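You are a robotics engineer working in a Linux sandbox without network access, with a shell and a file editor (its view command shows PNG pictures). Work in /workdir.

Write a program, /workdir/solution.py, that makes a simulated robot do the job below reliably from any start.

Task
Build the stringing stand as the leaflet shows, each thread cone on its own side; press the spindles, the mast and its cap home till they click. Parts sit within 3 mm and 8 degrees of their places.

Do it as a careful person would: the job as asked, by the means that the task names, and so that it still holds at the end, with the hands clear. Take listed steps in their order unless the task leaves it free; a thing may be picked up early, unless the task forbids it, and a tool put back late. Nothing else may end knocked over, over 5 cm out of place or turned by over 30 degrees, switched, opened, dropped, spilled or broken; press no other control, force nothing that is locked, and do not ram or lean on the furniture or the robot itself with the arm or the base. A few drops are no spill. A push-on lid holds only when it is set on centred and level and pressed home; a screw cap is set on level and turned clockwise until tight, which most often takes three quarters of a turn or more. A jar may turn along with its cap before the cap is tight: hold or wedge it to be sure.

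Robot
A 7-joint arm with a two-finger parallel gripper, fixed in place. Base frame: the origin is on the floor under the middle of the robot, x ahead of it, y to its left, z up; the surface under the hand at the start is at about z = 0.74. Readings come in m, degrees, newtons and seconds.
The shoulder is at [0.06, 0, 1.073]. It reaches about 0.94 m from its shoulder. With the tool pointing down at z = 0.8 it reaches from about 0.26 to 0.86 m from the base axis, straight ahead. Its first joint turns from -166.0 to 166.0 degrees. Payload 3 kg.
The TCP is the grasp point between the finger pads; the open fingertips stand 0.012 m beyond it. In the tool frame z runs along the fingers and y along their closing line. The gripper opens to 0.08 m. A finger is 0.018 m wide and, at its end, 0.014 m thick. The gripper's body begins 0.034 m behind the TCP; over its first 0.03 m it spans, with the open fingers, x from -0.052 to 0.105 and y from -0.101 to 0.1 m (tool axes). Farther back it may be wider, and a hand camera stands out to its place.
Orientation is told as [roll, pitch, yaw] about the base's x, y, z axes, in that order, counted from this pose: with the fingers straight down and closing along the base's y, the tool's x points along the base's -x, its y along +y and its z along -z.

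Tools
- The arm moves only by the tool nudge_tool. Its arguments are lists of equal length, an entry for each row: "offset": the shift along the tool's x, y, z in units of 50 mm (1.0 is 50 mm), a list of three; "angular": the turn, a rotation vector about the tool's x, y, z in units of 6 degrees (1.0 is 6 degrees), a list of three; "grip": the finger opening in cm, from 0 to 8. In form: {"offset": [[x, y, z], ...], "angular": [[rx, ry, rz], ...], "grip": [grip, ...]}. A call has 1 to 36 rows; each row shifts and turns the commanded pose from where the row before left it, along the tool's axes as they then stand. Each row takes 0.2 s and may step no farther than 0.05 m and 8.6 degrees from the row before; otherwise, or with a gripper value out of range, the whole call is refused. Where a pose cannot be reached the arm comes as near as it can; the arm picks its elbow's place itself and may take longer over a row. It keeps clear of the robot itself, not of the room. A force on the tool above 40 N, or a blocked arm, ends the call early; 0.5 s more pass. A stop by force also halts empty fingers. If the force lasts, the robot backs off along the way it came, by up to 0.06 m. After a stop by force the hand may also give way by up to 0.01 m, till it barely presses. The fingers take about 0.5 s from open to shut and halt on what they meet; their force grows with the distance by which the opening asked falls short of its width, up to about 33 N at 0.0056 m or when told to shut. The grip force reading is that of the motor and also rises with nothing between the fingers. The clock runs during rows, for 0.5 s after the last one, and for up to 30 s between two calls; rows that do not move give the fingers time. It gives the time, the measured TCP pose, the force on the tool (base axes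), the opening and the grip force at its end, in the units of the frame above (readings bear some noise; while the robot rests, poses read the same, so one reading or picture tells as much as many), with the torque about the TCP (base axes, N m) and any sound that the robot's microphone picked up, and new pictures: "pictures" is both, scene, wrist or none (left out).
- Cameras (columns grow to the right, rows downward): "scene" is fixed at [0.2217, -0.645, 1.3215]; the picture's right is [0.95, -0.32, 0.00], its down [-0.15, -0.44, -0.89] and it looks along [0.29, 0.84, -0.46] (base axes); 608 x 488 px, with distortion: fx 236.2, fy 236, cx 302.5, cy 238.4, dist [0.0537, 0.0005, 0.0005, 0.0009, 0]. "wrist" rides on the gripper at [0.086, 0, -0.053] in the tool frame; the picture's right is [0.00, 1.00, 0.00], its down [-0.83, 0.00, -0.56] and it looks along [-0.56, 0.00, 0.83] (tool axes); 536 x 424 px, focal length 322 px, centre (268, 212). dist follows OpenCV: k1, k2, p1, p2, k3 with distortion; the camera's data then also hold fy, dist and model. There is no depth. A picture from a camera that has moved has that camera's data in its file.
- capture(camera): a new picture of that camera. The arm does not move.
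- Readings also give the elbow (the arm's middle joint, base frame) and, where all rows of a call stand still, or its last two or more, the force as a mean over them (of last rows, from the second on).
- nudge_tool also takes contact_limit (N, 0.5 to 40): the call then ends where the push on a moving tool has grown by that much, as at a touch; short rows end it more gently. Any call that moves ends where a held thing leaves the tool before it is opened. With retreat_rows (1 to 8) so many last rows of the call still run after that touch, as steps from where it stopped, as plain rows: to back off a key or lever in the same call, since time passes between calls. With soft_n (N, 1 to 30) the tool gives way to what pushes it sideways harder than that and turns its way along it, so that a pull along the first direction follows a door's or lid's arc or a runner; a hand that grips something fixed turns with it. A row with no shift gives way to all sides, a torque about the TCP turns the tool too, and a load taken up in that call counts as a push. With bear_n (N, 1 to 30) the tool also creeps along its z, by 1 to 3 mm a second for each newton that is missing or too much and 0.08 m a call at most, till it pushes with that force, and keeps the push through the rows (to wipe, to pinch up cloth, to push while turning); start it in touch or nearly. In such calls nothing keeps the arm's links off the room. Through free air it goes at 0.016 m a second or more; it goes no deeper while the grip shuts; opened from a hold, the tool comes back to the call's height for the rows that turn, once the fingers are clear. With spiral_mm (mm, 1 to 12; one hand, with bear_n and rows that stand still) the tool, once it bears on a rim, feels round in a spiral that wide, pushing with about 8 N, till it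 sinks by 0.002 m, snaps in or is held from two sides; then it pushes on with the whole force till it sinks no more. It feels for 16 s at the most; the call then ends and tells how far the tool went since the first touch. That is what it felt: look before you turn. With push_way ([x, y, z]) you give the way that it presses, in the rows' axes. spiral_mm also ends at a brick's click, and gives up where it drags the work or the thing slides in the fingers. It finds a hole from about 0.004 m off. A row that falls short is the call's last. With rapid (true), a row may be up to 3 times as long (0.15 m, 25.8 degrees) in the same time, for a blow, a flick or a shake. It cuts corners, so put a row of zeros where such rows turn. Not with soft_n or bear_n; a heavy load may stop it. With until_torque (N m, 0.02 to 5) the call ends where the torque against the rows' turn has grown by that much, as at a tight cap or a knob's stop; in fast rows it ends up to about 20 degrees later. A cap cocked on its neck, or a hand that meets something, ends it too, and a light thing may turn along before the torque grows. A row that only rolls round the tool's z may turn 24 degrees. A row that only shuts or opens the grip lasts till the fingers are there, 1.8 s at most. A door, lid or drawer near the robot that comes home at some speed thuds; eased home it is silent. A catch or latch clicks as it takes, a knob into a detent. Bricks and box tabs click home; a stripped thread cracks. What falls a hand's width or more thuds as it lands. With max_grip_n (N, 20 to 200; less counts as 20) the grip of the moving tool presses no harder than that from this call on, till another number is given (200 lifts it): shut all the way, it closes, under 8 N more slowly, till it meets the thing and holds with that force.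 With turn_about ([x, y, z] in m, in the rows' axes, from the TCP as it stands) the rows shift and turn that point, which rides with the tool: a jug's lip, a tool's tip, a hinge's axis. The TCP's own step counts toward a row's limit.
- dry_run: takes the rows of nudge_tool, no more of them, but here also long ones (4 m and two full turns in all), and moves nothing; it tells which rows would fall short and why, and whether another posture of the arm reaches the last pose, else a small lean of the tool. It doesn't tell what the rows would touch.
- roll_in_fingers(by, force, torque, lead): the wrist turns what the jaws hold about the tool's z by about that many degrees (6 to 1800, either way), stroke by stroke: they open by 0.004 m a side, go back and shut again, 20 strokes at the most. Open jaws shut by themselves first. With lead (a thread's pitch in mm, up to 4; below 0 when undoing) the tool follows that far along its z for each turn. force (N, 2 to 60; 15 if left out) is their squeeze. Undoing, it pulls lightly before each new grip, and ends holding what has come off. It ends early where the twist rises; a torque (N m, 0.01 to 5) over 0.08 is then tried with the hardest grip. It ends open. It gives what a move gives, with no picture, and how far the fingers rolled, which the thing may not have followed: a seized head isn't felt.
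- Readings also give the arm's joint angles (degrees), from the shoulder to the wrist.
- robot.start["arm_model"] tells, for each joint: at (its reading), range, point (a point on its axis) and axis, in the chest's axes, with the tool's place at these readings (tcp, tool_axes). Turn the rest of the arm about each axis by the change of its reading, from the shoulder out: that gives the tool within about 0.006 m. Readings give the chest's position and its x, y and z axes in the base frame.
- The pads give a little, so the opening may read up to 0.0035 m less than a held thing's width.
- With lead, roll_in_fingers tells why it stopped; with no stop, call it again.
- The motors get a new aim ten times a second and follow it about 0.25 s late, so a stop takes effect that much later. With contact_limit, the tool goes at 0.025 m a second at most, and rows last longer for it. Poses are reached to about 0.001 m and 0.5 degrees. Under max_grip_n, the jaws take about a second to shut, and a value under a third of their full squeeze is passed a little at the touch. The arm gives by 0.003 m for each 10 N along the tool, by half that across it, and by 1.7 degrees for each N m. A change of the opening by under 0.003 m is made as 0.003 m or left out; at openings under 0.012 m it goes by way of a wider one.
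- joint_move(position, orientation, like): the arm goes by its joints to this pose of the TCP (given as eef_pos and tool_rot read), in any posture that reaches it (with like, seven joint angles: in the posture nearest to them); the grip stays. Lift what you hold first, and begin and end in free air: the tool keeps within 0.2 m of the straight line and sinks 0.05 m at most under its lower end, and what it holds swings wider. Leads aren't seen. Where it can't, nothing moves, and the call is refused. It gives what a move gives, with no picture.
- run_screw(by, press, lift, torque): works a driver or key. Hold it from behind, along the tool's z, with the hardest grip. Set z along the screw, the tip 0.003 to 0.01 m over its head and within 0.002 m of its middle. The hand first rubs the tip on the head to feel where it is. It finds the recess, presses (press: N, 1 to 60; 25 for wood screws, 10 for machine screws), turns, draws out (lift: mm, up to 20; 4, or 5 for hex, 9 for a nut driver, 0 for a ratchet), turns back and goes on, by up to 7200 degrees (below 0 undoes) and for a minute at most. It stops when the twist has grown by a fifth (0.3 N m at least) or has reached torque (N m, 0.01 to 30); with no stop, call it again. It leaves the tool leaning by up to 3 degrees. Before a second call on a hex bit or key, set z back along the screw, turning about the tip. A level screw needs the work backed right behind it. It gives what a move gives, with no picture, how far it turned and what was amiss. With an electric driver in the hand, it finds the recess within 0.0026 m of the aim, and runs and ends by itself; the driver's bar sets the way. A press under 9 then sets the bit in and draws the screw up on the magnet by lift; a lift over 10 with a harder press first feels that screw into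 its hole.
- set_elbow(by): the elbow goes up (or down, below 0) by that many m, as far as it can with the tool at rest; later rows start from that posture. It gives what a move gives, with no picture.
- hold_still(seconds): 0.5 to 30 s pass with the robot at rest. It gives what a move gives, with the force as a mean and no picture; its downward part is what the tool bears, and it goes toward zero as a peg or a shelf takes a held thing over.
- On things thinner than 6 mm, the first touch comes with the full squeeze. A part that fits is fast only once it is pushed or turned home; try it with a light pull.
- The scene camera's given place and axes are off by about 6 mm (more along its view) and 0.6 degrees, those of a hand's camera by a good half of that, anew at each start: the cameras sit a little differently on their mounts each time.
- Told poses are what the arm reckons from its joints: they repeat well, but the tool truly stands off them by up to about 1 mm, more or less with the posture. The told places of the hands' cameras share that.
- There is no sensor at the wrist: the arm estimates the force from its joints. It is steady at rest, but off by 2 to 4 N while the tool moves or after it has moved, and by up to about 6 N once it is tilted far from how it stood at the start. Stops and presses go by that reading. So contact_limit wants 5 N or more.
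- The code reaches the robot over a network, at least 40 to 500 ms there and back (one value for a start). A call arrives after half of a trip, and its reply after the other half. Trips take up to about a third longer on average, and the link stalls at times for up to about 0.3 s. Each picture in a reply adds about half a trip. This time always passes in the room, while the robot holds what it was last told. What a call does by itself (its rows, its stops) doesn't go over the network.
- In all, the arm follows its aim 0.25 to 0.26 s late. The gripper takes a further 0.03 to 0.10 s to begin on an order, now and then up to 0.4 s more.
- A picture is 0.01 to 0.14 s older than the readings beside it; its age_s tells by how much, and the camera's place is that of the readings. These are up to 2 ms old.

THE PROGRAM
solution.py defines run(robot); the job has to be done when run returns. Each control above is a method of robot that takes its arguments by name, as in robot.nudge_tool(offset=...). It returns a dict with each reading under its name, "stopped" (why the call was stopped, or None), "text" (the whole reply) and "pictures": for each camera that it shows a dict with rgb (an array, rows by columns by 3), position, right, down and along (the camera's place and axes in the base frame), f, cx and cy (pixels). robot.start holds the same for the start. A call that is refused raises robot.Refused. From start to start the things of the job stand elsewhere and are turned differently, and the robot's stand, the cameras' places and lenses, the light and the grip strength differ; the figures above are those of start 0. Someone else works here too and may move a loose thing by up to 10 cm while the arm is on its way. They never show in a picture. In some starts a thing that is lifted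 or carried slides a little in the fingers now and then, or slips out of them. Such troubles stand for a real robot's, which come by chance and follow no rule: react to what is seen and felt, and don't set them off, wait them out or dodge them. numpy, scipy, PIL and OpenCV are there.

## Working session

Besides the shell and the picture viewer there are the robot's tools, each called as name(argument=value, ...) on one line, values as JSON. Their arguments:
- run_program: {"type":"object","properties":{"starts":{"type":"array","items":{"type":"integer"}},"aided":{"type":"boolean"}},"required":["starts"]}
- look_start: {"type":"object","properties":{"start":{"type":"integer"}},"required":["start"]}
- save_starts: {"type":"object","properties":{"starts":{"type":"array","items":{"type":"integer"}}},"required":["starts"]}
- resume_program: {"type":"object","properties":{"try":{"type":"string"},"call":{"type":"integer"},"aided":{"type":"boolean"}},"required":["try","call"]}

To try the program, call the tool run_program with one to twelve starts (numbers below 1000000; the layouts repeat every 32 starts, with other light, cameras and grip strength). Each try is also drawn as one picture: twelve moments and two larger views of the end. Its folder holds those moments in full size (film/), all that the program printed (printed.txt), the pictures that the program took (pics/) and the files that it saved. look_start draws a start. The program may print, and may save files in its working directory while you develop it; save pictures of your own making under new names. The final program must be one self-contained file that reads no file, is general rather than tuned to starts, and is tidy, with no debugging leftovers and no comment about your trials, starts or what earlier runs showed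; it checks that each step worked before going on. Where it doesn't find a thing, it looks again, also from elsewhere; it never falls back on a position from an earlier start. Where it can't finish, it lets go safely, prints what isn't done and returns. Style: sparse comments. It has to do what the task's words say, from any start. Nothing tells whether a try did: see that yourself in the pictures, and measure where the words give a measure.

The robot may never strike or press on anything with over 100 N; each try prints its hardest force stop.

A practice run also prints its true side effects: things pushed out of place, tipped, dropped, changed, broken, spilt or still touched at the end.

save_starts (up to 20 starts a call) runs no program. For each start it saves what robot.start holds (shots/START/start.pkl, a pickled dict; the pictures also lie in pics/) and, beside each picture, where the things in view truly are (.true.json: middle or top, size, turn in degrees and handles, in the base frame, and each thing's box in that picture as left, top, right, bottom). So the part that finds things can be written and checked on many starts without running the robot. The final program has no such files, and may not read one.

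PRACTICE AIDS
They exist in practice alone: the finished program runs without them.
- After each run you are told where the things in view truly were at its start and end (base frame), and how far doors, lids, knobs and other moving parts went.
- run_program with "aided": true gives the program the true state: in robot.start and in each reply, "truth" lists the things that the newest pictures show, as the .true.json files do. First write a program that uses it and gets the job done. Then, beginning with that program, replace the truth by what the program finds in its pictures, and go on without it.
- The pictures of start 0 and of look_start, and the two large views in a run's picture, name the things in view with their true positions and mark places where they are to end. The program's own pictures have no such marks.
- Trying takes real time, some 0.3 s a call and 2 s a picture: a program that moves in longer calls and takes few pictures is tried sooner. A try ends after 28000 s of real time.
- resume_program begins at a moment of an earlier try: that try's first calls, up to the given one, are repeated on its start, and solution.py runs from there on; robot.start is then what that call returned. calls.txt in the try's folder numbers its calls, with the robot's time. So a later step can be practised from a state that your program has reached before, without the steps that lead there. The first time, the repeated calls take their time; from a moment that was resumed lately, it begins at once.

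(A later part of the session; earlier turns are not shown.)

```bash
cd /workdir && wc -l src/* && cat src/00_head.py src/10_shapes.py
```

```text
  167 src/00_head.py
  100 src/10_shapes.py
  170 src/20_fit.py
  159 src/30_find.py
  257 src/40_arm.py
  206 src/50_bench.py
  206 src/60_plan.py
  461 src/70_job.py
 1726 total
"""Builds the stringing stand: spindles, seats, cones, mast, guide arm, cap and bead cup."""
from collections import namedtuple
from functools import cached_property
from itertools import chain, groupby, product

import cv2
import numpy as np
from scipy.spatial import ConvexHull
from scipy.spatial.transform import Rotation

TABLE = 0.74
SHOULDER = np.array([0.06, 0.0, 1.073])
UP = np.array([0.0, 0.0, 1.0])


class Trouble(Exception):
    """A step went wrong and has to be taken up again."""


class Slipped(Trouble):
    """The fingers have lost their hold."""


class Awry(Trouble):
    """A part has to be put down and taken anew."""


class Lost(Trouble):
    """A thing is nowhere to be seen."""


# ---------------------------------------------------------------- geometry

def frame(p=(0, 0, 0), R=None):
    T = np.eye(4)
    T[:3, 3] = p
    if R is not None:
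        T[:3, :3] = R
    return T


def turn(axis, degrees):
    return Rotation.from_rotvec(np.radians(degrees) * np.eye(3)["xyz".index(axis)]).as_matrix()


def about(point, rotvec):
    """A turn about a point, by a rotation vector in degrees."""
    return frame(point, Rotation.from_rotvec(rotvec, degrees=True).as_matrix()) @ frame(-point)


def standing(x, y, yaw=0.0, z=TABLE):
    return frame((x, y, z), turn("z", yaw))


def apply(T, points):
    return np.asarray(points) @ T[:3, :3].T + T[:3, 3]


def inverse(T):
    return frame(-T[:3, :3].T @ T[:3, 3], T[:3, :3].T)


def yaw_of(T):
    return azimuth(T[:3, 0])


def tilt_of(T):
    return np.degrees(np.arccos(np.clip(T[2, 2], -1, 1)))


def wrap(degrees, period=360.0):
    return (degrees + period / 2) % period - period / 2


def bearing(p):
    return azimuth(p[..., :2] - SHOULDER[:2])


def radius(p):
    return np.hypot(p[..., 0] - SHOULDER[0], p[..., 1])


def unit(v):
    return v / (np.linalg.norm(v, axis=-1, keepdims=True) + 1e-12)


def heading(degrees, slope=0.0):
    return polar(np.cos(slope), degrees, np.sin(slope)) - SHOULDER * [1, 1, 0]


def azimuth(v):
    return np.degrees(np.arctan2(v[..., 1], v[..., 0]))


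def polar(r, degrees, z):
    a = np.radians(degrees)
    return np.stack(np.broadcast_arrays(SHOULDER[0] + r * np.cos(a), r * np.sin(a), z), -1)


def apart(a, b):
    return float(np.hypot(a[0] - b[0], a[1] - b[1]))


def circle(r, z, x=0.0, y=0.0, n=32):
    a = np.arange(n) * 2 * np.pi / n
    return np.stack([x + r * np.cos(a), y + r * np.sin(a), np.full(n, z)], 1)


def rectangle(x0, x1, y0, y1, z):
    return np.array([[x0, y0, z], [x1, y0, z], [x1, y1, z], [x0, y1, z]], float)


def lattice(xs, ys, zs):
    return np.stack(np.meshgrid(xs, ys, zs, indexing="ij"), -1).reshape(-1, 3).astype(float)


class Solid:
    """A convex piece of a thing."""

    def __init__(self, points):
        self.points = points
        self.planes = np.unique(ConvexHull(points).equations.round(7), axis=0)
        self.middle = (points.min(0) + points.max(0)) / 2
        self.half = points.max(0) - self.middle

    def distance(self, points):
        """About how far the points are from this wedge, box or turned piece."""
        if len(self.points) < 8:
            return (points @ self.planes[:, :3].T + self.planes[:, 3]).max(1)
        d = np.abs(points - self.middle)
        if len(self.points) > 8:
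            d[:, 0], d[:, 1] = np.hypot(d[:, 0], d[:, 1]), -1
        d -= self.half
        return np.linalg.norm(np.maximum(d, 0), axis=1) + np.minimum(d.max(1), 0)

    def hides(self, eye, points):
        """Which lines of sight from eye to the points pass through this piece."""
        normals, offsets = self.planes[:, :3], self.planes[:, 3] + 0.0003
        start = normals @ eye + offsets
        rate = (points - eye) @ normals.T
        cross = -start / np.where(np.abs(rate) < 1e-12, 1e-12, rate)
        enter = np.where(rate <= -1e-12, cross, 0).max(1)
        leave = np.where(rate > -1e-12, cross, 1).min(1)
        return enter < leave


def box(x0, x1, y0, y1, z0, z1):
    return Solid(np.vstack([rectangle(x0, x1, y0, y1, z0), rectangle(x0, x1, y0, y1, z1)]))


def post(half, z0, z1):
    return box(-half, half, -half, half, z0, z1)


def lathe(*profile):
    return Solid(np.vstack([circle(r, z) for r, z in profile]))


class Shape:
    """Convex pieces, closed lines that show on its faces (at z = 0 from below), and points that show its colour."""

    def __init__(self, solids, marks=(), core=None):
        self.solids, self.marks, self.core = solids, marks, core
        self.points = np.vstack([s.points for s in solids] or marks)
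        self.low, self.high = self.points.min(0), self.points.max(0)
        self.middle = (self.low + self.high) / 2
        self.size = np.linalg.norm(self.points - self.middle, axis=1).max()


# ---------------------------------------------------------------- the things, each with its foot at the origin

DECK, SOCKET_X, SOCKET_Y, RING_Y = 0.026, 0.07, 0.02, -0.035


def on_leaflet(points):
    """From across and up the leaning page to the leaflet's frame."""
    return points @ turn("x", 63.5).T


SHAPES = {
    "leaflet": Shape([Solid(np.array([[x, y, z] for x in (-0.21, 0.21)
                                      for y, z in ((0.001, 0.002), (0.132, 0.265), (0.193, 0.002))]))],
                     [on_leaflet(rectangle(0.041, 0.162, 0.0155, 0.084, 0.0005))],
                     on_leaflet(lattice([-0.19, -0.16, -0.04, -0.015, 0.015, 0.03, 0.175, 0.195], [0.02, 0.07], 0))),
    "base": Shape([box(-0.115, 0.115, -0.065, 0.065, 0.001, 0.0068), box(-0.115, 0.115, 0, 0.065, 0.001, DECK),
                   box(-0.115, -0.0363, -0.0198, 0.001, 0.001, DECK), box(0.0363, 0.115, -0.0198, 0.001, 0.001, DECK),
                   Solid(np.vstack([circle(0.0272, z, 0, RING_Y) for z in (0.0068, 0.0153)]))],
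                  [np.array([[side * x, y, DECK] for side in (-1, 1)
                             for x, y in [(0.115, 0.065), (0.115, -0.0198), (0.0363, -0.0198), (0.0363, 0)][::side]]),
                   rectangle(-0.0053, 0.0053, SOCKET_Y - 0.0053, SOCKET_Y + 0.0053, DECK)]
                  + [circle(0.0048, DECK, side * SOCKET_X, SOCKET_Y, 16) for side in (-1, 1)]
                  + [circle(r, 0.0153, 0, RING_Y) for r in (0.0272, 0.0236)],
                  lattice([-0.1, -0.045, 0.045, 0.1], [-0.05, 0, 0.05], 0.005)),
    "block": Shape([box(-0.085, 0.085, -0.035, 0.035, 0, 0.028)], [rectangle(-0.085, 0.085, -0.035, 0.035, 0.028)],
                   lattice([-0.072, -0.028, 0.028, 0.072], [-0.022, 0, 0.022], 0.024)),
    "spindle": Shape([lathe((0.003, 0), (0.0044, 0.002), (0.0044, 0.0153)),
                      lathe((0.0066, 0.0153), (0.0066, 0.093), (0.003, 0.1013))], [circle(0.003, 0.1013, n=12)],
                     lattice(0, 0, np.linspace(0.025, 0.09, 6))),
    "mast": Shape([post(0.0046, 0, 0.017), post(0.0073, 0.017, 0.1778), post(0.005, 0.1778, 0.1878),
                   lathe((0.0036, 0.1878), (0.0036, 0.197), (0.0027, 0.199))],
                  [rectangle(-0.0073, 0.0073, -0.0073, 0.0073, 0.1778), rectangle(-0.005, 0.005, -0.005, 0.005, 0.1878)],
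                  lattice(0, 0, np.linspace(0.025, 0.17, 8))),
    "seat": Shape([lathe((0.0279, 0), (0.0281, 0.01)), lathe((0.0177, 0.01), (0.0097, 0.0216))],
                  [circle(0.0281, 0.01), circle(0.0072, 0.0216, n=16), circle(0.0072, 0, n=16)], circle(0.02, 0.008, n=10)),
    "arm": Shape([box(-0.085, 0.085, -0.011, 0.011, 0, 0.012)],
                 [rectangle(-0.0054, 0.0054, -0.0054, 0.0054, 0.012)]
                 + [circle(r, 0.0123, side * SOCKET_X, n=16) for side in (-1, 1) for r in (0.0063, 0.0029)],
                 lattice([-0.055, -0.035, -0.015, 0.015, 0.035, 0.055], [-0.003, 0.003], 0.01)),
    "cap": Shape([lathe((0.012, 0), (0.012, 0.0155), (0.0092, 0.0186))],
                 [circle(0.0092, 0.0186), circle(0.0037, 0, n=12)], lattice([-0.004, 0.004], [-0.004, 0.004], [0.006, 0.013])),
    "cup": Shape([lathe((0.022, 0), (0.022, 0.0108)), lathe((0.0209, 0.006), (0.0259, 0.0157), (0.0261, 0.0261))],
                 [circle(0.0261, 0.0261), circle(0.0246, 0.0272), circle(0.0229, 0.0261), circle(0.022, 0)],
                 circle(0.017, 0.016, n=10)),
}
SHAPES["lime"] = SHAPES["violet"] = Shape(
    [lathe((0.0296, 0), (0.0313, 0.0043), (0.023, 0.0146)), lathe((0.0228, 0.0126), (0.0232, 0.0981), (0.0148, 0.11)),
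     lathe((0.0148, 0.108), (0.0131, 0.1172))], [circle(0.0131, 0.1172)],
    np.vstack([circle(0.0195, z, n=6) for z in (0.04, 0.07, 0.095)]))

# Log colour against the table's (red less green, blue less green, brightness) and how far it may stray.
PAINT = {
    "leaflet": ((-0.09, 0.2, 0.15), (0.1, 0.1, 0.6)),
    "base": ((-0.52, 0.3, -0.45), (0.2, 0.2, 0.7)),
    "lime": ((-0.62, -1.4, -1.0), (0.3, 0.5, 0.9)),
    "violet": ((0.5, 1.35, -0.9), (0.3, 0.45, 0.9)),
    "arm": ((0.68, 0.62, -0.05), (0.28, 0.25, 0.7)),
    "block": ((0.17, -0.17, -0.2), (0.09, 0.14, 0.6)),
    "seat": ((-0.13, 0.27, -1.1), (0.13, 0.14, 0.5)),
    "cap": ((-0.13, 0.26, -0.95), (0.13, 0.14, 0.5)),
    "cup": ((-0.08, 0.16, 0.15), (0.09, 0.1, 0.5)),
    "spindle": ((-0.06, 0.13, 0.05), (0.12, 0.14, 0.6)),
    "mast": ((-0.08, 0.2, -0.1), (0.2, 0.3, 1.0)),
}
PERIOD = {"leaflet": 360, "base": 360, "block": 180, "arm": 180, "mast": 90}

# The tilts at which a part can come to rest.
TILTS = {"spindle": (0, 90), "mast": (0, 90), "lime": (0, 95), "violet": (0, 95), "seat": (0, 90, 180), "arm": (0,),
         "cap": (0, 90, 180), "cup": (0, 76, 180)}


def resting(kind, tilt, axis="y"):
    """A part's pose on a level top, tilted that far, with its middle over the origin."""
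    shape, R = SHAPES[kind], turn(axis, tilt)
    return frame(-(R @ shape.middle) * [1, 1, 0] - UP * (shape.points @ R[2]).min(), R)


RESTS = {kind: [resting(kind, tilt) for tilt in tilts] for kind, tilts in TILTS.items()}
RESTS["arm"].append(resting("arm", 90, "x"))


def finger(side):
    """A finger's pieces, in the tool's axes from the face of its pad."""
    pad = [(0, 0.0094), (0.014, 0.0094), (0, -0.0061), (0.0078, -0.0061), (0.0135, -0.0061)]
    stem = [(0.0082, -0.0061), (0.0145, -0.0061), (0.017, -0.024), (0.026, -0.024), (0.017, -0.04), (0.028, -0.04)]
    return Shape([Solid(np.array([[x, side * y, z] for x in (-0.0076, front) for y, z in piece]))
                  for front, piece in ((0.0088, pad), (0.0096, stem))])


def pad_borders(side):
    """The lines that bound a finger's black pad, in the tool's axes turned over."""
    lines = [[(8.8, 1.5, 9.4), (8.8, 8.4, 9.4)], [(8.9, 9.35, 7.8), (9.1, 9.35, -4.8)],
             [(7.9, 7.95, -6.2), (-5.9, 7.95, -6.2)], [(-7.65, 7, -6.25), (-7.65, 1.9, -6.25)]]
    return Shape([], list(np.array(lines) * [-0.001, 0.001 * side, -0.001]))


FINGERS = {side: finger(side) for side in (-1, 1)}
PAD_BORDERS = {side: pad_borders(side) for side in (-1, 1)}
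```

```bash
cd /workdir && cat src/20_fit.py src/30_find.py
```

```text
# ---------------------------------------------------------------- pictures and edge fitting

class View:
    """A picture of the hand's camera, with the hand as it stood."""

    def __init__(self, picture, tool, opening, mount):
        self.rgb = np.asarray(picture["rgb"], np.float32)
        self.height, self.width = self.rgb.shape[:2]
        axes = np.stack([picture["right"], picture["down"], picture["along"]], 1)
        self.told = frame(apply(tool, CAMERA), Rotation.from_matrix(axes).as_matrix())
        self.f = picture["f"]
        self.centre = np.array([picture["cx"], picture["cy"]]) - 0.5
        self.tool, self.opening = tool, opening
        self.remount(mount)
        soft = cv2.GaussianBlur(self.rgb, (0, 0), 1.0)
        self.level = np.log(soft + 8)
        self.gx = cv2.Sobel(np.log(soft + 25), cv2.CV_32F, 1, 0, scale=0.125)
        self.gy = cv2.Sobel(np.log(soft + 25), cv2.CV_32F, 0, 1, scale=0.125)

    @cached_property
    def edges(self):
        """For eight directions of the normal, how clearly an edge shows near each pixel."""
        normals = circle(1, 0, n=16)[:8, :2].astype(np.float32)
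        return np.stack([cv2.GaussianBlur(cv2.dilate(clearness(self.gx, self.gy, *n), np.ones((3, 3), np.uint8)), (0, 0), 1)
                         for n in normals])

    @cached_property
    def free(self):
        """The pixels that show neither the border nor a finger."""
        mask = np.pad(np.ones((self.height - 2, self.width - 2), np.uint8), 1)
        for shape, T in self.fingers():
            for solid in shape.solids:
                cv2.fillConvexPoly(mask, cv2.convexHull(self.project(apply(T, solid.points)).astype(np.int32)), 0)
        return cv2.erode(mask, np.ones((7, 7), np.uint8)) > 0

    def remount(self, mount):
        self.pose = self.told @ frame(mount[:3], Rotation.from_rotvec(mount[3:]).as_matrix())
        self.eye = self.pose[:3, 3]

    def local(self, points):
        return (points - self.eye) @ self.pose[:3, :3]

    def project(self, points):
        q = self.local(points)
        return self.centre + self.f * q[..., :2] / np.maximum(q[..., 2:], 0.01)

    def on_plane(self, pixels, z):
        flat = (np.asarray(pixels, float) - self.centre) / self.f
        rays = np.concatenate([flat, np.ones_like(flat[..., :1])], -1) @ self.pose[:3, :3].T
        return self.eye + rays * (z - self.eye[2]) / np.minimum(rays[..., 2:], -0.05)

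    def inside(self, pixels, border=4):
        return ((pixels > border) & (pixels < np.array([self.width, self.height]) - 1 - border)).all(-1)

    def fingers(self):
        return [(FINGERS[side], self.tool @ frame((0, side * self.opening / 2, 0))) for side in (-1, 1)]

    def pads(self):
        return [(self, PAD_BORDERS[side], self.tool @ frame((0, side * self.opening / 2, 0), turn("y", 180)), [])
                for side in (-1, 1)]

    def sees(self, points, blockers):
        seen = self.inside(self.project(points)) & (self.local(points)[:, 2] > 0.02)
        for shape, T in list(blockers) + self.fingers():
            if not seen.any():
                break
            back = inverse(T)
            eye, local = apply(back, self.eye), apply(back, points)
            rays = local - eye
            along = np.clip(rays @ (shape.middle - eye) / (rays ** 2).sum(1), 0, 1)
            near = seen & (np.linalg.norm(eye + along[:, None] * rays - shape.middle, axis=1) < shape.size)
            if near.any():
                seen[near] = ~np.any([s.hides(eye, local[near]) for s in shape.solids], 0)
        return seen


def sample(image, pixels):
    grid = np.asarray(pixels, np.float32).reshape(len(pixels), -1, 2)
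    out = cv2.remap(image, grid, None, cv2.INTER_LINEAR, borderMode=cv2.BORDER_REPLICATE)
    return out.reshape(pixels.shape[:-1] + image.shape[2:])


def spaced(loop, pixels, step):
    """Points along a closed line, evenly spaced in the picture, and the line's normals there."""
    sides = np.roll(pixels, -1, 0) - pixels
    lengths = np.linalg.norm(sides, axis=1) + 1e-9
    ends = np.cumsum(lengths)
    count = int(np.clip(ends[-1] / step, 6, 400 / step))
    at = (np.arange(count) + 0.5) * ends[-1] / count
    i = np.searchsorted(ends, at)
    part = 1 - (ends[i] - at) / lengths[i]
    points = loop[i] + part[:, None] * (np.roll(loop, -1, 0)[i] - loop[i])
    return points, np.stack([sides[i, 1], -sides[i, 0]], 1) / lengths[i, None]


def outline(view, shape, T, blockers=(), step=2.5):
    """Points on the visible edges, in the thing's frame, and the edges' normals in the picture."""
    loops = []
    for solid in shape.solids:
        hull = cv2.convexHull(view.project(apply(T, solid.points)).astype(np.float32), returnPoints=False)
        loops.append(solid.points[hull[:, 0]])
    eye = apply(inverse(T), view.eye)
    loops += [mark for mark in shape.marks if (eye[2] > mark[0, 2] + 0.01 if mark[0, 2] else eye[2] < -0.01)]
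    lines = [spaced(loop, view.project(apply(T, loop)), step) for loop in loops]
    points, normals = (np.vstack(part) for part in zip(*lines))
    seen = view.sees(apply(T, points), [(shape, T), *blockers])
    return points[seen], normals[seen]


def clearness(gx, gy, nx, ny):
    """How clearly these gradients show an edge with this normal, from 0 to 1."""
    across = np.linalg.norm(gx * nx + gy * ny, axis=-1)
    along = np.linalg.norm(gx * ny - gy * nx, axis=-1)
    clear = np.maximum(across - 1.5 * along, 0)
    return clear / (clear + 0.04)


def find_edges(view, pixels, normals, width):
    """The nearest clear edge along each normal: its offset in pixels and its weight."""
    steps = np.arange(-width - 2, width + 2.01, 0.5)
    tangents = normals[:, ::-1] * [1, -1]
    line = pixels[:, None] + steps[None, :, None] * normals[:, None]
    profile = sum(sample(view.rgb, line + k * tangents[:, None]) for k in (-1, 0, 1)) / 3
    slope = cv2.filter2D(profile, -1, np.array([[-1, -2, -1.5, 0, 1.5, 2, 1]], np.float32) / 8.5)
    slope = np.linalg.norm(slope, axis=2)
    peaks = (slope >= np.roll(slope, 1, 1)) & (slope >= np.roll(slope, -1, 1)) & (np.abs(steps) <= width)
    i = (peaks * np.sqrt(slope) * np.exp(-0.7 * (steps / width) ** 2)).argmax(1)
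    rows = np.arange(len(i))
    before, peak, after = slope[rows, i - 1], slope[rows, i], slope[rows, (i + 1) % len(steps)]
    offsets = steps[i] + 0.25 * (before - after) / np.minimum(before - 2 * peak + after, -1e-6)
    spots = pixels + offsets[:, None] * normals
    weights = clearness(sample(view.gx, spots), sample(view.gy, spots), normals[:, :1], normals[:, 1:]) * peaks[rows, i]
    return np.where(weights > 0, offsets, 0), weights


def fit_edges(scene, spread, widths=(4, 2.5, 1.5, 1.5), start=None):
    """Finds the parameters v for which scene(v), a list of (view, shape, pose, blockers), meets the
    edges in the pictures. spread is the prior's width for each parameter. Also gives the support."""
    spread = np.asarray(spread, float)
    v = np.zeros(len(spread)) if start is None else np.array(start, float)
    support = 0.0
    for width in widths:
        found = []
        for view, shape, T, blockers in scene(v):
            points, normals = outline(view, shape, T, blockers)
            if len(points) == 0:
                found.append((points, normals, normals, np.zeros(0)))
                continue
            pixels = view.project(apply(T, points))
            offsets, weights = find_edges(view, pixels, normals, width)
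            found.append((points, normals, pixels + offsets[:, None] * normals, weights))
        weights = np.concatenate([f[3] for f in found])
        if len(weights) < 10:
            return v, 0.0

        def misses(u):
            return np.concatenate([((view.project(apply(T, f[0])) - f[2]) * f[1]).sum(1)
                                   for (view, _, T, _), f in zip(scene(u), found)])

        miss = misses(v)
        J = np.stack([(misses(v + d) - miss) / 0.01 for d in np.diag(spread) * 0.01], 1)
        change = np.zeros(len(v))
        for _ in range(5):
            w = weights / (1 + ((miss + J @ change) / (0.3 * width)) ** 2)
            change = np.linalg.solve(J.T @ (J * w[:, None]) + np.eye(len(v)), -J.T @ (w * miss) - v / spread)
        v = v + change * spread
        support = float(np.mean(weights * np.exp(-(miss + J @ change) ** 2)))
    return v, support


# ---------------------------------------------------------------- finding things

def table_colour(views):
    pixels = lattice(np.arange(10, 530, 8), np.arange(10, 310, 8), 0)[:, :2]
    levels = [sample(view.level, pixels)[np.abs(radius(view.on_plane(pixels, TABLE)) - 0.55) < 0.2] for view in views]
    return np.median(np.vstack(levels), 0)


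def likeness(level, kind):
    """How well log colours, told against the table's, match this kind of thing, from 0 to 1."""
    mean, width = np.array(PAINT[kind], np.float32)
    colour = np.stack([level[..., 0] - level[..., 1], level[..., 2] - level[..., 1], level.mean(-1)], -1)
    return np.exp(-0.5 * (((colour - mean) / width) ** 2).sum(-1)).astype(np.float32)


def surround(view, shape, T):
    """Points on the table that show just outside a thing's silhouette."""
    pixels = np.clip(view.project(apply(T, shape.points)), -600, 1100)
    grown = (pixels[:, None] + circle(7, 0, n=8)[:, :2]).reshape(-1, 2)
    hull = cv2.convexHull(grown.astype(np.float32))[:, 0]
    return view.on_plane(spaced(hull, hull, 10)[0], TABLE)


def look_up(view, images, points, shifts, layer=0):
    """The images' mean over the points that are in sight, for each shift of them, and their share."""
    pixels = view.project(points + shifts[:, None]).round().astype(int)
    columns, rows = np.clip(pixels[..., 0], 0, view.width - 1), np.clip(pixels[..., 1], 0, view.height - 1)
    seen = view.free[rows, columns]
    return (images[layer, rows, columns] * seen).sum(1) / np.maximum(seen.sum(1), 1), seen.mean(1)


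def edge_match(view, shape, T, shifts, step):
    """How well a thing's outline meets the edges in the picture, for each shift, and the share in sight."""
    points, normals = outline(view, shape, T, step=step)
    if len(points) < 10:
        return np.zeros(len(shifts)), 0
    layers = np.round(np.arctan2(normals[:, 1], normals[:, 0]) * 8 / np.pi).astype(int) % 8
    return look_up(view, view.edges, apply(T, points), shifts, layers)


def colour_match(view, paint, shape, T, shifts):
    inner, share = look_up(view, paint[None], apply(T, shape.core), shifts)
    match = inner * (share > 0.45)
    likely = match > 0.35
    if likely.any():
        match[likely] *= 1 - 0.7 * look_up(view, paint[None], surround(view, shape, T), shifts[likely])[0]
    return match * likely


def refine(view, kind, T, blockers, riders=(), slack=0.004):
    """Shifts and turns a thing on the table till it meets the edges. Gives the support and the pose."""
    shape = SHAPES[kind]
    middle = apply(T, shape.middle)
    members = [(shape, T), *riders]

    def change(v):
        return frame(middle) @ standing(*v, 0) @ frame(-middle)

    def scene(v):
        moved = [(s, change(v) @ U) for s, U in members]
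        return [(view, s, U, [*blockers, *moved]) for s, U in moved]

    width = np.clip(slack * view.f / np.linalg.norm(middle - view.eye), 3, 10)
    turning = 4 if kind in PERIOD or abs(T[2, 2]) < 0.95 else 0.01
    v, support = fit_edges(scene, [1.5 * slack, 1.5 * slack, turning], np.geomspace(width, 1.5, 4))
    return support, change(v) @ T


def search(view, kind, table, blockers, rest, centre=None, reach=0.15, least=0.25, keep=4):
    """Where the picture shows this kind of thing resting on the table: (merit, pose), the best first."""
    shape, paint = SHAPES[kind], likeness(view.level - table, kind)
    pixel = (view.eye[2] - TABLE) / view.f
    step = (5 if shape.size > 0.1 else 3.5) * pixel
    centre, reach = (view.on_plane(view.centre, TABLE), 0.5) if centre is None else (centre, reach)
    ticks = np.arange(-reach, reach, step)
    spots = lattice(centre[0] + ticks, centre[1] + ticks, 0)
    core = apply(rest, shape.core)
    height = TABLE + core[:, 2].mean()
    blur = max(np.ptp(core[:, :2], axis=0).min() / 2, 0.004) / pixel
    near = cv2.GaussianBlur(cv2.dilate(paint, np.ones((5, 5), np.uint8)), (0, 0), 0.7 * blur)
    spots = spots[(np.abs(radius(spots) - 0.6) < 0.38) & (look_up(view, near[None], UP[None] * height, spots)[0] > 0.3)]
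    spots = spots[view.sees(spots + UP * height, blockers)]
    period = 360 if abs(rest[2, 2]) < 0.95 else PERIOD.get(kind, 1)
    yaws = np.arange(0, period, min(np.degrees(1.3 * step / shape.size), 20))
    cells = np.floor(spots[:, :2] / (0.2 if shape.size > 0.08 else 0.1)) @ [1, 100]
    found = []
    for cell in np.unique(cells):
        here = spots[cells == cell]
        middle = here.mean(0)
        for yaw in yaws:
            if kind == "leaflet" and abs(wrap(yaw + 90 - bearing(middle))) > 45:
                continue
            T = standing(*middle[:2], yaw) @ rest
            colour = colour_match(view, paint, shape, T, here - middle)
            shifts, colour = (here - middle)[colour > least], colour[colour > least]
            if len(shifts) == 0:
                continue
            edges, share = edge_match(view, shape, T, shifts, max(3, 0.15 * shape.size / step))
            merit = edges ** 2 * colour * share
            found += [(merit[i], frame(shifts[i]) @ T) for i in np.argsort(-merit)[:6]]
    found.sort(key=lambda f: -f[0])
    tried, results = [], []
    for _, T in found:
        if len(tried) == keep:
            break
        if all(apart(T[:3, 3], U[:3, 3]) > 3 * step or np.abs(T[:3, :3] - U[:3, :3]).max() > 0.3 for U in tried):
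            tried.append(T)
            support, T = refine(view, kind, T, blockers, slack=step)
            results.append((support * colour_match(view, paint, shape, T, np.zeros((1, 3)))[0], T))
    return sorted(results, key=lambda f: -f[0])


def raise_along_sight(view, views, shape, T):
    """Of the poses that look like T in one picture, but lie higher or lean, the one that the others bear out."""
    middle, length = apply(T, shape.middle), T[:3, np.argmax(shape.high - shape.low)]
    ray = unit(view.eye - middle)
    found = []
    for lean in (0, -7, 7, -14, 14, -22, 22) if shape.size > 0.045 and abs(length[2]) < 0.5 else (0,):
        U = about(middle, lean * unit(np.cross(ray, length))) @ T
        rises = TABLE + np.arange(0, 0.033, 0.002) - apply(U, shape.points)[:, 2].min()
        shifts = rises[:, None] * ray / ray[2]
        match = sum(np.multiply(*edge_match(other, shape, U, shifts, 4)) for other in views)
        found.append((match.max(), frame(shifts[match.argmax()]) @ U))
    return max(found, key=lambda f: f[0])


def fit_freely(views, shape, T, blockers):
    """Shifts and turns a thing in all ways till it meets the edges in these pictures."""
    middle = apply(T, shape.middle)

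    def changed(v):
        return frame(v[:3]) @ about(middle, v[3:]) @ T

    v, _ = fit_edges(lambda v: [(view, shape, changed(v), blockers) for view in views], [0.005] * 3 + [8] * 3, (5, 4, 3, 2, 1.5))
    return changed(v)


def fit_in_hand(view, shape, place, slack):
    """Fits a part between the pads, starting from this place in the tool's frame."""
    def changed(v):
        return frame(v[:3], Rotation.from_rotvec(v[3:], degrees=True).as_matrix()) @ place

    v, support = fit_edges(lambda v: [(view, shape, view.tool @ changed(v), [])],
                           [0.0008 * slack, 0.0004, 0.0005 * slack, 0.8, 1.5 * slack, 0.8], (5, 3, 2, 1.5, 1.5))
    return support, changed(v)


def slid_places(view, shape, place, keep=4):
    """Places to which a part may have slid or swung between the pads, the likeliest first."""
    offsets = lattice(np.arange(-0.012, 0.0121, 0.0012), 0, np.arange(-0.004, 0.0041, 0.001))
    found = []
    for swing in np.arange(-24, 25, 3):
        for slide in (0, 0.009, 0.018, 0.027):
            moved = frame((0, 0, slide)) @ frame(R=turn("y", swing)) @ place
            match = edge_match(view, shape, view.tool @ moved, offsets @ view.tool[:3, :3].T, 4)[0]
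            found.append((match.max(), frame(offsets[match.argmax()]) @ moved))
    return [moved for _, moved in sorted(found, key=lambda f: -f[0])[:keep]]
```

```bash
cd /workdir && cat src/40_arm.py src/50_bench.py
```

```text
# ---------------------------------------------------------------- reach and clearance

HAND_DOWN = np.diag([-1.0, 1.0, -1.0])
CAMERA = np.array([0.086, 0.0, -0.053])
CAMERA_ALONG = np.array([-0.562, 0.0, 0.827])


def orientation(yaw, pitch, roll=0.0):
    """The tool's axes. With pitch above zero the hand leans away from its camera."""
    angles = np.stack(np.broadcast_arrays(roll, pitch, yaw), -1)
    matrices = Rotation.from_euler("xyz", angles.reshape(-1, 3), degrees=True).as_matrix()
    return matrices.reshape(angles.shape[:-1] + (3, 3)) @ HAND_DOWN


def posture(poses):
    """For poses (x, y, z, yaw, pitch): how easily the arm reaches them (out of reach below 0, at ease
    from 1), and balls (x, y, z, radius) that cover its wrist and forearm."""
    upper, fore = 0.3266, 0.3928
    p, R = poses[:, :3], orientation(poses[:, 3], poses[:, 4])
    z = R[:, :, 2]
    corner = p - 0.207 * z
    left = heading(bearing(p) + 90)
    ahead = np.cross(z, left)
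    in_plane = np.abs((z * left).sum(1)) < 0.02
    out = unit(ahead)
    for _ in range(8):
        wrist = corner - 0.088 * out
        span = np.linalg.norm(wrist - SHOULDER, axis=1)
        bend = np.arccos(np.clip((span ** 2 + fore ** 2 - upper ** 2) / (2 * span * fore), -1, 1))
        slope = np.arctan2(wrist[:, 2] - SHOULDER[2], radius(wrist)) - bend - np.radians(12.1)
        # The elbow yields a little, so the wrist swings as if the forearm were flatter.
        flatter = heading(bearing(wrist), slope + np.radians(8))
        out = unit(np.where(in_plane[:, None], ahead, flatter - (flatter * z).sum(1, keepdims=True) * z))
    forearm, side = heading(bearing(wrist), slope), np.cross(out, z)
    flex = np.degrees(np.arctan2((flatter * out).sum(1), (flatter * z).sum(1)))
    swing = np.degrees(np.arccos(np.clip((out * unit(ahead)).sum(1), -1, 1)))
    nominal = poses[:, 3] - bearing(p)
    twist = nominal + wrap(np.degrees(np.arctan2(-(R[:, :, 0] * side).sum(1), -(R[:, :, 0] * out).sum(1))) - nominal)
    ease = np.min([(0.7165 - span) / 0.03, (span - 0.21) / 0.07, (flex + 16) / 50, (90 - swing) / 40,
                   (twist + 110) / 25, (202 - twist) / 20], 0)
    centres = np.stack([corner, wrist, wrist + 0.06 * side, wrist - 0.06 * side, wrist - 0.1 * forearm, wrist - 0.2 * forearm], 1)
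    radii = np.broadcast_to([0.052, 0.055, 0.055, 0.055, 0.06, 0.06], centres.shape[:2])
    return ease, np.concatenate([centres, radii[..., None]], 2)


def hand_balls(opening):
    balls = [(x, y, -0.044, 0.010) for x in (-0.011, 0.011) for y in np.linspace(-0.093, 0.093, 15)]
    balls += [(0, y, -0.066, 0.027) for y in np.linspace(-0.077, 0.077, 9)]
    balls += [(0, y, -0.096, 0.032) for y in np.linspace(-0.072, 0.072, 7)]
    balls += [(0, 0, z, 0.046) for z in (-0.115, -0.14, -0.17)] + [(0, -0.06, -0.13, 0.032)]
    balls += [(-0.042, y, z, 0.012) for y in (-0.014, 0, 0.014) for z in (-0.052, -0.068, -0.084)]
    balls += [(0.089, y, -0.06, 0.02) for y in (-0.008, 0.008)] + [(0.04, 0, -0.09, 0.013), (0.06, 0, -0.078, 0.013)]
    for side in (-1, 1):
        y = opening / 2
        balls += [(x, side * (y + 0.0075), z, 0.0065) for x in (-0.003, 0.003) for z in (0.0055, -0.004)]
        balls += [(0, side * (y + 0.014), z, 0.012) for z in (-0.015, -0.028)]
    return np.array(balls, float)


def thing_balls(shape, T):
    """Balls that cover a thing at pose T."""
    balls = []
    for solid in shape.solids:
        size = max(solid.half.min(), min(np.median(solid.half), 0.012))
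        spans = np.maximum(solid.half - size, 0)
        centres = solid.middle + lattice(*[np.linspace(-span, span, int(np.ceil(1.5 * span / size - 0.2)) + 1) for span in spans])
        balls += [[*centre, 1.15 * size] for centre in apply(T, centres)]
    return np.array(balls)


def room_around(shape, T, obstacles):
    """The least distance from a thing at pose T to the obstacles."""
    def one_way(a, A, b, B):
        points = apply(inverse(B) @ A, np.vstack([a.points, a.core]))
        return min(solid.distance(points).min() for solid in b.solids)

    return min(min(one_way(shape, T, *other), one_way(*other, shape, T)) for other in obstacles)


def clearance(poses, balls, obstacles, links=None):
    """For each pose, the gap from the balls (tool frame) to each obstacle, and each ball's height."""
    centres = np.einsum("nij,bj->nbi", orientation(poses[:, 3], poses[:, 4]), balls[:, :3]) + poses[:, None, :3]
    radii = np.broadcast_to(balls[:, 3], centres.shape[:2])
    heights = centres[..., 2] - radii - TABLE
    if links is not None:
        centres, radii = np.concatenate([centres, links[..., :3]], 1), np.concatenate([radii, links[..., 3]], 1)
    gaps = np.full((len(poses), len(obstacles) + 1), 0.06)
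    for i, (shape, T) in enumerate(obstacles):
        near = ((centres - apply(T, shape.middle)) ** 2).sum(-1) < (radii + shape.size + 0.06) ** 2
        if near.any():
            local = apply(inverse(T), centres[near])
            gap = np.full(radii.shape, 0.06)
            gap[near] = np.min([s.distance(local) for s in shape.solids], 0) - radii[near]
            gaps[:, i] = gap.min(1)
    return gaps, heights


def between(a, b, step):
    """Poses from a (left out) to b, on an arc round the robot."""
    turn_step = min(350 * step, 7)
    count = int(np.ceil(max(np.linalg.norm(b[:3] - a[:3]) / step * 1.1, np.abs(b[3:] - a[3:]).sum() / turn_step, 1)))
    s = np.arange(1, count + 1)[:, None] / count
    poses = a + s * (b - a)
    s = s[:, 0]
    poses[:, :3] = polar(radius(a) + s * (radius(b) - radius(a)), bearing(a) + s * (bearing(b) - bearing(a)), poses[:, 2])
    return poses


def raised(pose, by):
    return pose + np.array([0, 0, by, 0, 0])


def carried(pose, change):
    """A pose after a shift and a turn about the vertical."""
    return np.array([*apply(change, pose[:3]), pose[3] + yaw_of(change), pose[4]])


def strain(poses, rise, opening, obstacles):
    """What it costs to come straight down to each pose from that far above it; inf where it can't be done."""
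    balls = hand_balls(opening)
    levels = np.linspace(0, rise, int(rise / 0.02) + 2)
    stack = np.vstack([raised(poses, level) for level in levels])
    ease, links = posture(stack)
    gaps, heights = clearance(stack, balls, obstacles, links)
    gaps[:, -1] = heights[:, balls[:, 2] < -0.03].min(1)
    ease, gaps = ease.reshape(len(levels), -1).min(0), gaps.reshape(len(levels), len(poses), -1).min(0)
    cost = 6 * np.exp(-ease.clip(0) / 0.3) + 12 * np.exp(-gaps.clip(0) / 0.006).sum(1)
    return np.where((ease > 0) & (gaps.min(1) > 0.0015), cost, np.inf)


def margins(points, balls, obstacles):
    """The least ease and the least gap on the way through these poses."""
    poses = np.vstack([between(a, b, 0.015) for a, b in zip(points, points[1:])])
    ease, links = posture(poses)
    return ease.min(), clearance(poses, balls, obstacles, links)[0].min()


def plan_route(start, goal, balls, obstacles, least_height):
    """Waypoints up, across and down; the way across is drawn in or out where the reach asks for it."""
    def at(pose, r, z):
        return np.array([*polar(r, bearing(pose), z), *pose[3:]])

    def wanted(*poses):
        ease, gap = np.min([margins([pose, pose], balls, obstacles) for pose in poses], 0)
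        return min(ease - 0.05, 0.5), min(gap - 0.001, 0.025)

    def fault(points, ease_wanted, gap_wanted):
        ease, gap = margins(points, balls, obstacles)
        return 2 * max(ease_wanted - ease, 0) + max(gap_wanted - gap, 0) / max(gap_wanted, 0.003)

    def exits(pose, z):
        """Ways from a pose to that height, with their faults: straight up, aslant, or first the way the hand leans."""
        own, z, aims = radius(pose), max(z, pose[2]), wanted(pose)
        aside = pose + np.array([*unit(-orientation(*pose[3:])[:2, 2]) * 0.03, 0.02, 0, 0])
        ways = []
        for r in [own] + [r for r in (0.8, 0.72, 0.64, 0.56, 0.48) if abs(r - own) > 0.03]:
            tries = [[at(pose, own, level), at(pose, r, z)] for level in (z, (z + pose[2]) / 2, pose[2])]
            tries.append([aside, at(aside, r + radius(aside) - own, z)])
            ways.append(min(((fault([pose, *way], *aims) + 0.015 * i, abs(r - own), way) for i, way in enumerate(tries)),
                            key=lambda way: way[0]))
        return ways

    ends = np.array([start, goal])
    lowest = max(ends[:, 2].min(), (ends[:, 2] + least_height - clearance(ends, balls, [])[1].min(1)).max())
    ease, gap = wanted(start, goal)
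    best = (0.8, None)
    for z in lowest + np.arange(0, 0.3, 0.04):
        downs = exits(goal, z)
        pairs = [(up[0] + down[0], up[1] + down[1], up[2], down[2]) for up in exits(start, z) for down in downs]
        for wrong, _, up, down in sorted(pairs, key=lambda pair: 2.5 * pair[0] + pair[1]):
            if wrong < best[0]:
                wrong += fault([up[1], down[1]], ease, min(gap + 0.01, 0.025))
            if wrong < best[0]:
                best = (wrong, [*up, *down[::-1], goal])
            if wrong < 0.1:
                return best[1]
    if best[1] is None:
        raise Trouble("no clear way for the arm")
    return best[1]


# ---------------------------------------------------------------- the arm

class Arm:
    def __init__(self, robot):
        self.robot = robot
        self.state = robot.start
        self.grip = 0.08
        self.least_opening = 0.0
        self.sounds = ""

    @property
    def position(self):
        return np.array(self.state["eef_pos"], float)

    @property
    def tool(self):
        roll, pitch, yaw = self.state["tool_rot"]
        return frame(self.position, orientation(yaw, pitch, roll))

    frame = tool

    @property
    def pose(self):
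        _, pitch, yaw = self.state["tool_rot"]
        joints = self.state["joint angles"]
        rough = bearing(self.position) - joints[6] - joints[4] * np.cos(np.radians(joints[5]))
        return np.array([*self.position, rough + wrap(yaw - rough), pitch])

    @property
    def opening(self):
        return self.state["gripper_width"]

    @property
    def force(self):
        return np.array(self.state["ft_force"], float)

    def take(self, reply):
        self.state = reply
        self.sounds += " ".join(line for line in reply["text"].splitlines() if line.startswith("heard"))
        if self.opening < self.least_opening:
            self.least_opening = 0.0
            raise Slipped("it slipped in the fingers")
        return reply["stopped"] is None and "out of reach" not in reply["text"]

    def follow(self, poses, **options):
        """Runs through the poses, from where the tool is measured to be. False if it stopped early."""
        for first in range(0, len(poses), 36):
            chunk = poses[first:first + 36]
            places = np.vstack([self.position, chunk[:, :3]])
            axes = np.concatenate([self.tool[None, :3, :3], orientation(chunk[:, 3], chunk[:, 4])])
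            shifts = np.einsum("nji,nj->ni", axes[:-1], np.diff(places, axis=0))
            turns = Rotation.from_matrix(axes[:-1].transpose(0, 2, 1) @ axes[1:]).as_rotvec(degrees=True)
            shifts *= np.minimum(1, 0.0495 / (np.linalg.norm(shifts, axis=1, keepdims=True) + 1e-12))
            turns *= np.minimum(1, 8.5 / (np.linalg.norm(turns, axis=1, keepdims=True) + 1e-12))
            if not self.take(self.robot.nudge_tool(offset=(shifts / 0.05).tolist(), angular=(turns / 6).tolist(),
                                                   grip=[self.grip * 100] * len(chunk), **options)):
                return False
        return True

    def move(self, *waypoints, step=0.04, **options):
        points = [self.pose, *waypoints]
        legs = [between(a, b, step) for a, b in zip(points, points[1:]) if np.abs(a - b).max() > 1e-6]
        return self.follow(np.vstack(legs), **options) if legs else True

    def shift(self, by, rows=1, **options):
        """Shifts the commanded pose, whatever load the tool is under."""
        rows = max(rows, int(np.linalg.norm(by) / 0.04) + 1)
        row = (self.tool[:3, :3].T @ by / rows / 0.05).tolist()
        return self.take(self.robot.nudge_tool(offset=[row] * rows, angular=[[0.0] * 3] * rows,
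                                               grip=[self.grip * 100] * rows, **options))

        self.grip = float(np.clip(opening, 0, 0.08))
        self.shift(np.zeros(3), rows=2)


# ---------------------------------------------------------------- what stands where

WANTED = {"leaflet": 1, "base": 1, "lime": 1, "violet": 1, "arm": 1, "seat": 2, "block": 1, "cap": 1, "cup": 1}
LEAST_MERIT = 0.15
IN_BLOCK = [("spindle", frame((-0.055, 0, 0.013))), ("spindle", frame((0, 0, 0.013))), ("mast", frame((0.055, 0, 0.011)))]


class Thing:
    """Its place is told in its carrier's frame, or in the robot's if it lies loose."""

    def __init__(self, kind, place, carrier=None):
        self.kind, self.shape, self.place, self.carrier = kind, SHAPES[kind], place, carrier
        self.gripped = None
        self.fell = False

    @property
    def pose(self):
        return self.place if self.carrier is None else self.carrier.frame @ self.place

    frame = pose

    @property
    def middle(self):
        return apply(self.pose, self.shape.middle)


def models(things):
    return [(thing.shape, thing.pose) for thing in things]


class Bench:
    def __init__(self, arm):
        self.arm = arm
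        self.things = []
        self.mount = np.zeros(6)
        self.table = None

    def of(self, kind):
        return [thing for thing in self.things if thing.kind == kind]

    def on(self, carrier):
        return [thing for thing in self.things if thing.carrier is carrier]

    def others(self, *but):
        return models(thing for thing in self.things if thing not in but)

    def missing(self):
        return [kind for kind, count in WANTED.items() if len(self.of(kind)) < count]

    def look(self):
        picture = self.arm.robot.capture(camera="wrist")["pictures"]["wrist"]
        return View(picture, self.arm.tool, self.arm.opening, self.mount)

    def colour(self, view, kind, T, seen):
        """How well these points of a thing's core match its paint."""
        shape = SHAPES[kind]
        inner = sample(view.level, view.project(apply(T, shape.core[seen])))
        around = np.median(sample(view.level, view.project(surround(view, shape, T))), 0)
        return max(likeness(inner - table, kind).mean() for table in (self.table, around))

    def judge(self, view, kind, T, blockers, riders=()):
        """The share of a thing that this picture should show, its merit there, and its pose."""
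        shape = SHAPES[kind]
        seen = view.sees(apply(T, shape.core), [*blockers, *riders])
        if seen.mean() < 0.3:
            return 0.0, 0.0, T
        support, T = refine(view, kind, T, blockers, riders)
        return seen.mean(), support * self.colour(view, kind, T, seen), T

    def locate(self, views, kind, blockers, centre=None, riders=()):
        """The pose on the table that these pictures agree on best, or None. Riders are told in the thing's frame."""
        found = [f for view in views for f in search(view, kind, self.table, blockers, np.eye(4), centre)]
        found = [(merit, T) for merit, T in sorted(found, key=lambda f: -f[0]) if merit > 0.08 and not any(
            min(s.distance(apply(inverse(U) @ T, SHAPES[kind].core)).min() for s in shape.solids) < 0.003
            for shape, U in blockers)]
        best = (LEAST_MERIT, None)
        for merit, T in found[:6]:
            for T in [T, T @ frame(R=turn("z", 180))] if riders else [T]:
                carried = [(shape, T @ place) for shape, place in riders]
                shares, merits, poses = zip(*[self.judge(view, kind, T, blockers, carried) for view in views])
                weights = np.square(shares)
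                agreed = np.sqrt(merit * np.dot(weights, merits) / (weights.sum() + 0.2))
                if agreed > best[0]:
                    best = (agreed, poses[np.argmax(weights * merits)])
        return best[1]

    def take_stock(self, views):
        for kind in self.missing():
            riders = [(SHAPES[rider], place) for rider, place in IN_BLOCK] if kind == "block" else ()
            while kind in self.missing() and (T := self.locate(views, kind, self.others(), riders=riders)) is not None:
                thing = Thing(kind, T)
                self.things += [thing] + [Thing(rider, place, thing) for rider, place in IN_BLOCK if riders]

    def check(self, view, thing):
        """Brings a loose thing's place up to date. False if it isn't there, None if this picture can't tell."""
        riders = self.on(thing)
        share, merit, T = self.judge(view, thing.kind, thing.pose, self.others(thing, *riders), models(riders))
        if share < 0.5:
            return None
        if merit > LEAST_MERIT:
            thing.place = T
        return bool(merit > LEAST_MERIT)

    def find_again(self, view, thing, nearby):
        riders = self.on(thing)
        T = self.locate([view], thing.kind, self.others(thing, *riders), thing.middle if nearby else None,
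                        [(rider.shape, rider.place) for rider in riders])
        if T is not None:
            thing.place = T
        return T is not None

    def agreement(self, views, part, T):
        """How well these pictures together bear out a part's outline at this pose, and its merit against other poses."""
        others, found = self.others(part), [(0.55, 0, 0, 0)]
        for view in views:
            seen = view.sees(apply(T, part.shape.core), others)
            points, normals = outline(view, part.shape, T, others)
            if seen.mean() > 0.3 and len(points) > 10:
                offsets, weights = find_edges(view, view.project(apply(T, points)), normals, 1.5)
                met = weights * np.exp(-offsets ** 2)
                found.append((seen.mean(), met.mean(), self.colour(view, part.kind, T, seen), (met - 0.2).sum()))
        shares, supports, colours, explained = np.transpose(found)
        support, colour = np.average([supports, colours], 1, shares ** 2)
        return support, support * np.sqrt(colour) * explained.sum()

    def sightings(self, views, part, centre, reach, height=0.012):
        """Poses round a spot, of any height and tilt, at which the pictures may show a fallen part."""
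        leaflet = self.of("leaflet")[0]
        blockers = self.others(part, *self.of("base"), *self.of("block"))
        # The leaflet's white margin looks like a rod that lies in front of it.
        blockers.append((leaflet.shape, frame(UP * (height + 0.008)) @ leaflet.pose))
        found = []
        for view, rest in product(views, RESTS[part.kind]):
            for merit, T in search(view, part.kind, self.table, blockers, frame(UP * height) @ rest, centre, reach, 0.12):
                match, T = raise_along_sight(view, views, part.shape, T)
                found.append((match ** 3 * merit, T))
        distinct = []
        for _, T in sorted(found, key=lambda f: -f[0]):
            if all(np.linalg.norm(T[:3, 2:] - U[:3, 2:], axis=0) @ [0.02, 1] > 0.005 for U in distinct):
                distinct.append(T)
        return distinct[:8]

    def find_fallen(self, views, part, starts):
        """Fits a part from each of these poses and keeps the best. False if none is borne out."""
        fits = [fit_freely(views, part.shape, T, self.others(part)) for T in starts]
        rated = [(*self.agreement(views, part, T), T) for T in fits]
        rated = [(merit, T) for support, merit, T in rated if support > 0.26]
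        if rated:
            part.place = max(rated, key=lambda fit: fit[0])[1]
        return bool(rated)

    def tell_ends(self, near, far, part):
        """Settles by near pictures just how a fallen part lies, and which end is which."""
        T, views = part.pose, near + far
        turned = about(part.middle, 180 * heading(azimuth(T[:3, 2]) + 90)) @ T
        height = apply(T, part.shape.points)[:, 2].min() - TABLE
        starts = [T, raise_along_sight(views[0], views, part.shape, turned)[1]]
        return self.find_fallen(views, part, starts + self.sightings(near, part, part.middle, 0.03, height))

    def calibrate(self, views, base):
        """Finds how the camera truly sits on the hand, from the base seen from several sides and then the fingers too."""
        def scene(v, with_pads=False):
            for view in views:
                view.remount(v[3:])
            pads = [pad for view in views for pad in view.pads()] if with_pads else []
            return [(view, SHAPES["base"], base @ standing(*v[:3], 0), []) for view in views] + pads

        spread = [0.01, 0.01, 2] + [0.004] * 6
        v = fit_edges(scene, spread, (12, 9, 6, 4, 2.5, 1.5))[0]
        v, support = fit_edges(lambda v: scene(v, True), spread, (7, 5, 3, 2, 1.5, 1.5), start=v)
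        if support > 0.45:
            self.mount = v[3:]
        return support > 0.45

    def fit_base(self, view):
        """The base's pose in a near picture, with its height left a little free, or None if it isn't there."""
        base = self.of("base")[0]
        riders = self.on(base)
        rest = self.others(base, *riders)

        def scene(v):
            T = base.place @ standing(*v)
            members = [(base.shape, T)] + [(rider.shape, T @ rider.place) for rider in riders]
            return [(view, shape, U, members + rest) for shape, U in members]

        v, support = fit_edges(scene, [0.003, 0.003, 1, 0.001], (8, 5, 3, 2, 1.5))
        return base.place @ standing(*v) if support > 0.33 else None

    def fit_near(self, view, thing):
        """Where a near picture shows a thing, within some millimetres of its known place."""
        ticks = np.linspace(-0.008, 0.008, 17)
        shifts = lattice(ticks, ticks, 0)
        best = shifts[edge_match(view, thing.shape, thing.pose, shifts, 4)[0].argmax()]
        fits = [refine(view, thing.kind, frame(shift) @ thing.pose, self.others(thing), slack=0.002) for shift in (0 * UP, best)]
        return max(fits, key=lambda fit: fit[0])

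    def fit_held(self, view, part):
        """Brings the place of a part in the fingers up to date; it may have slid or swung."""
        support, part.place = fit_in_hand(view, part.shape, part.gripped, 1)
        better, place = max((fit_in_hand(view, part.shape, start, 3) for start in slid_places(view, part.shape, part.place)),
                            key=lambda fit: fit[0])
        if better > support + 0.07:
            support, part.place, part.gripped = better, place, place
        return support
```

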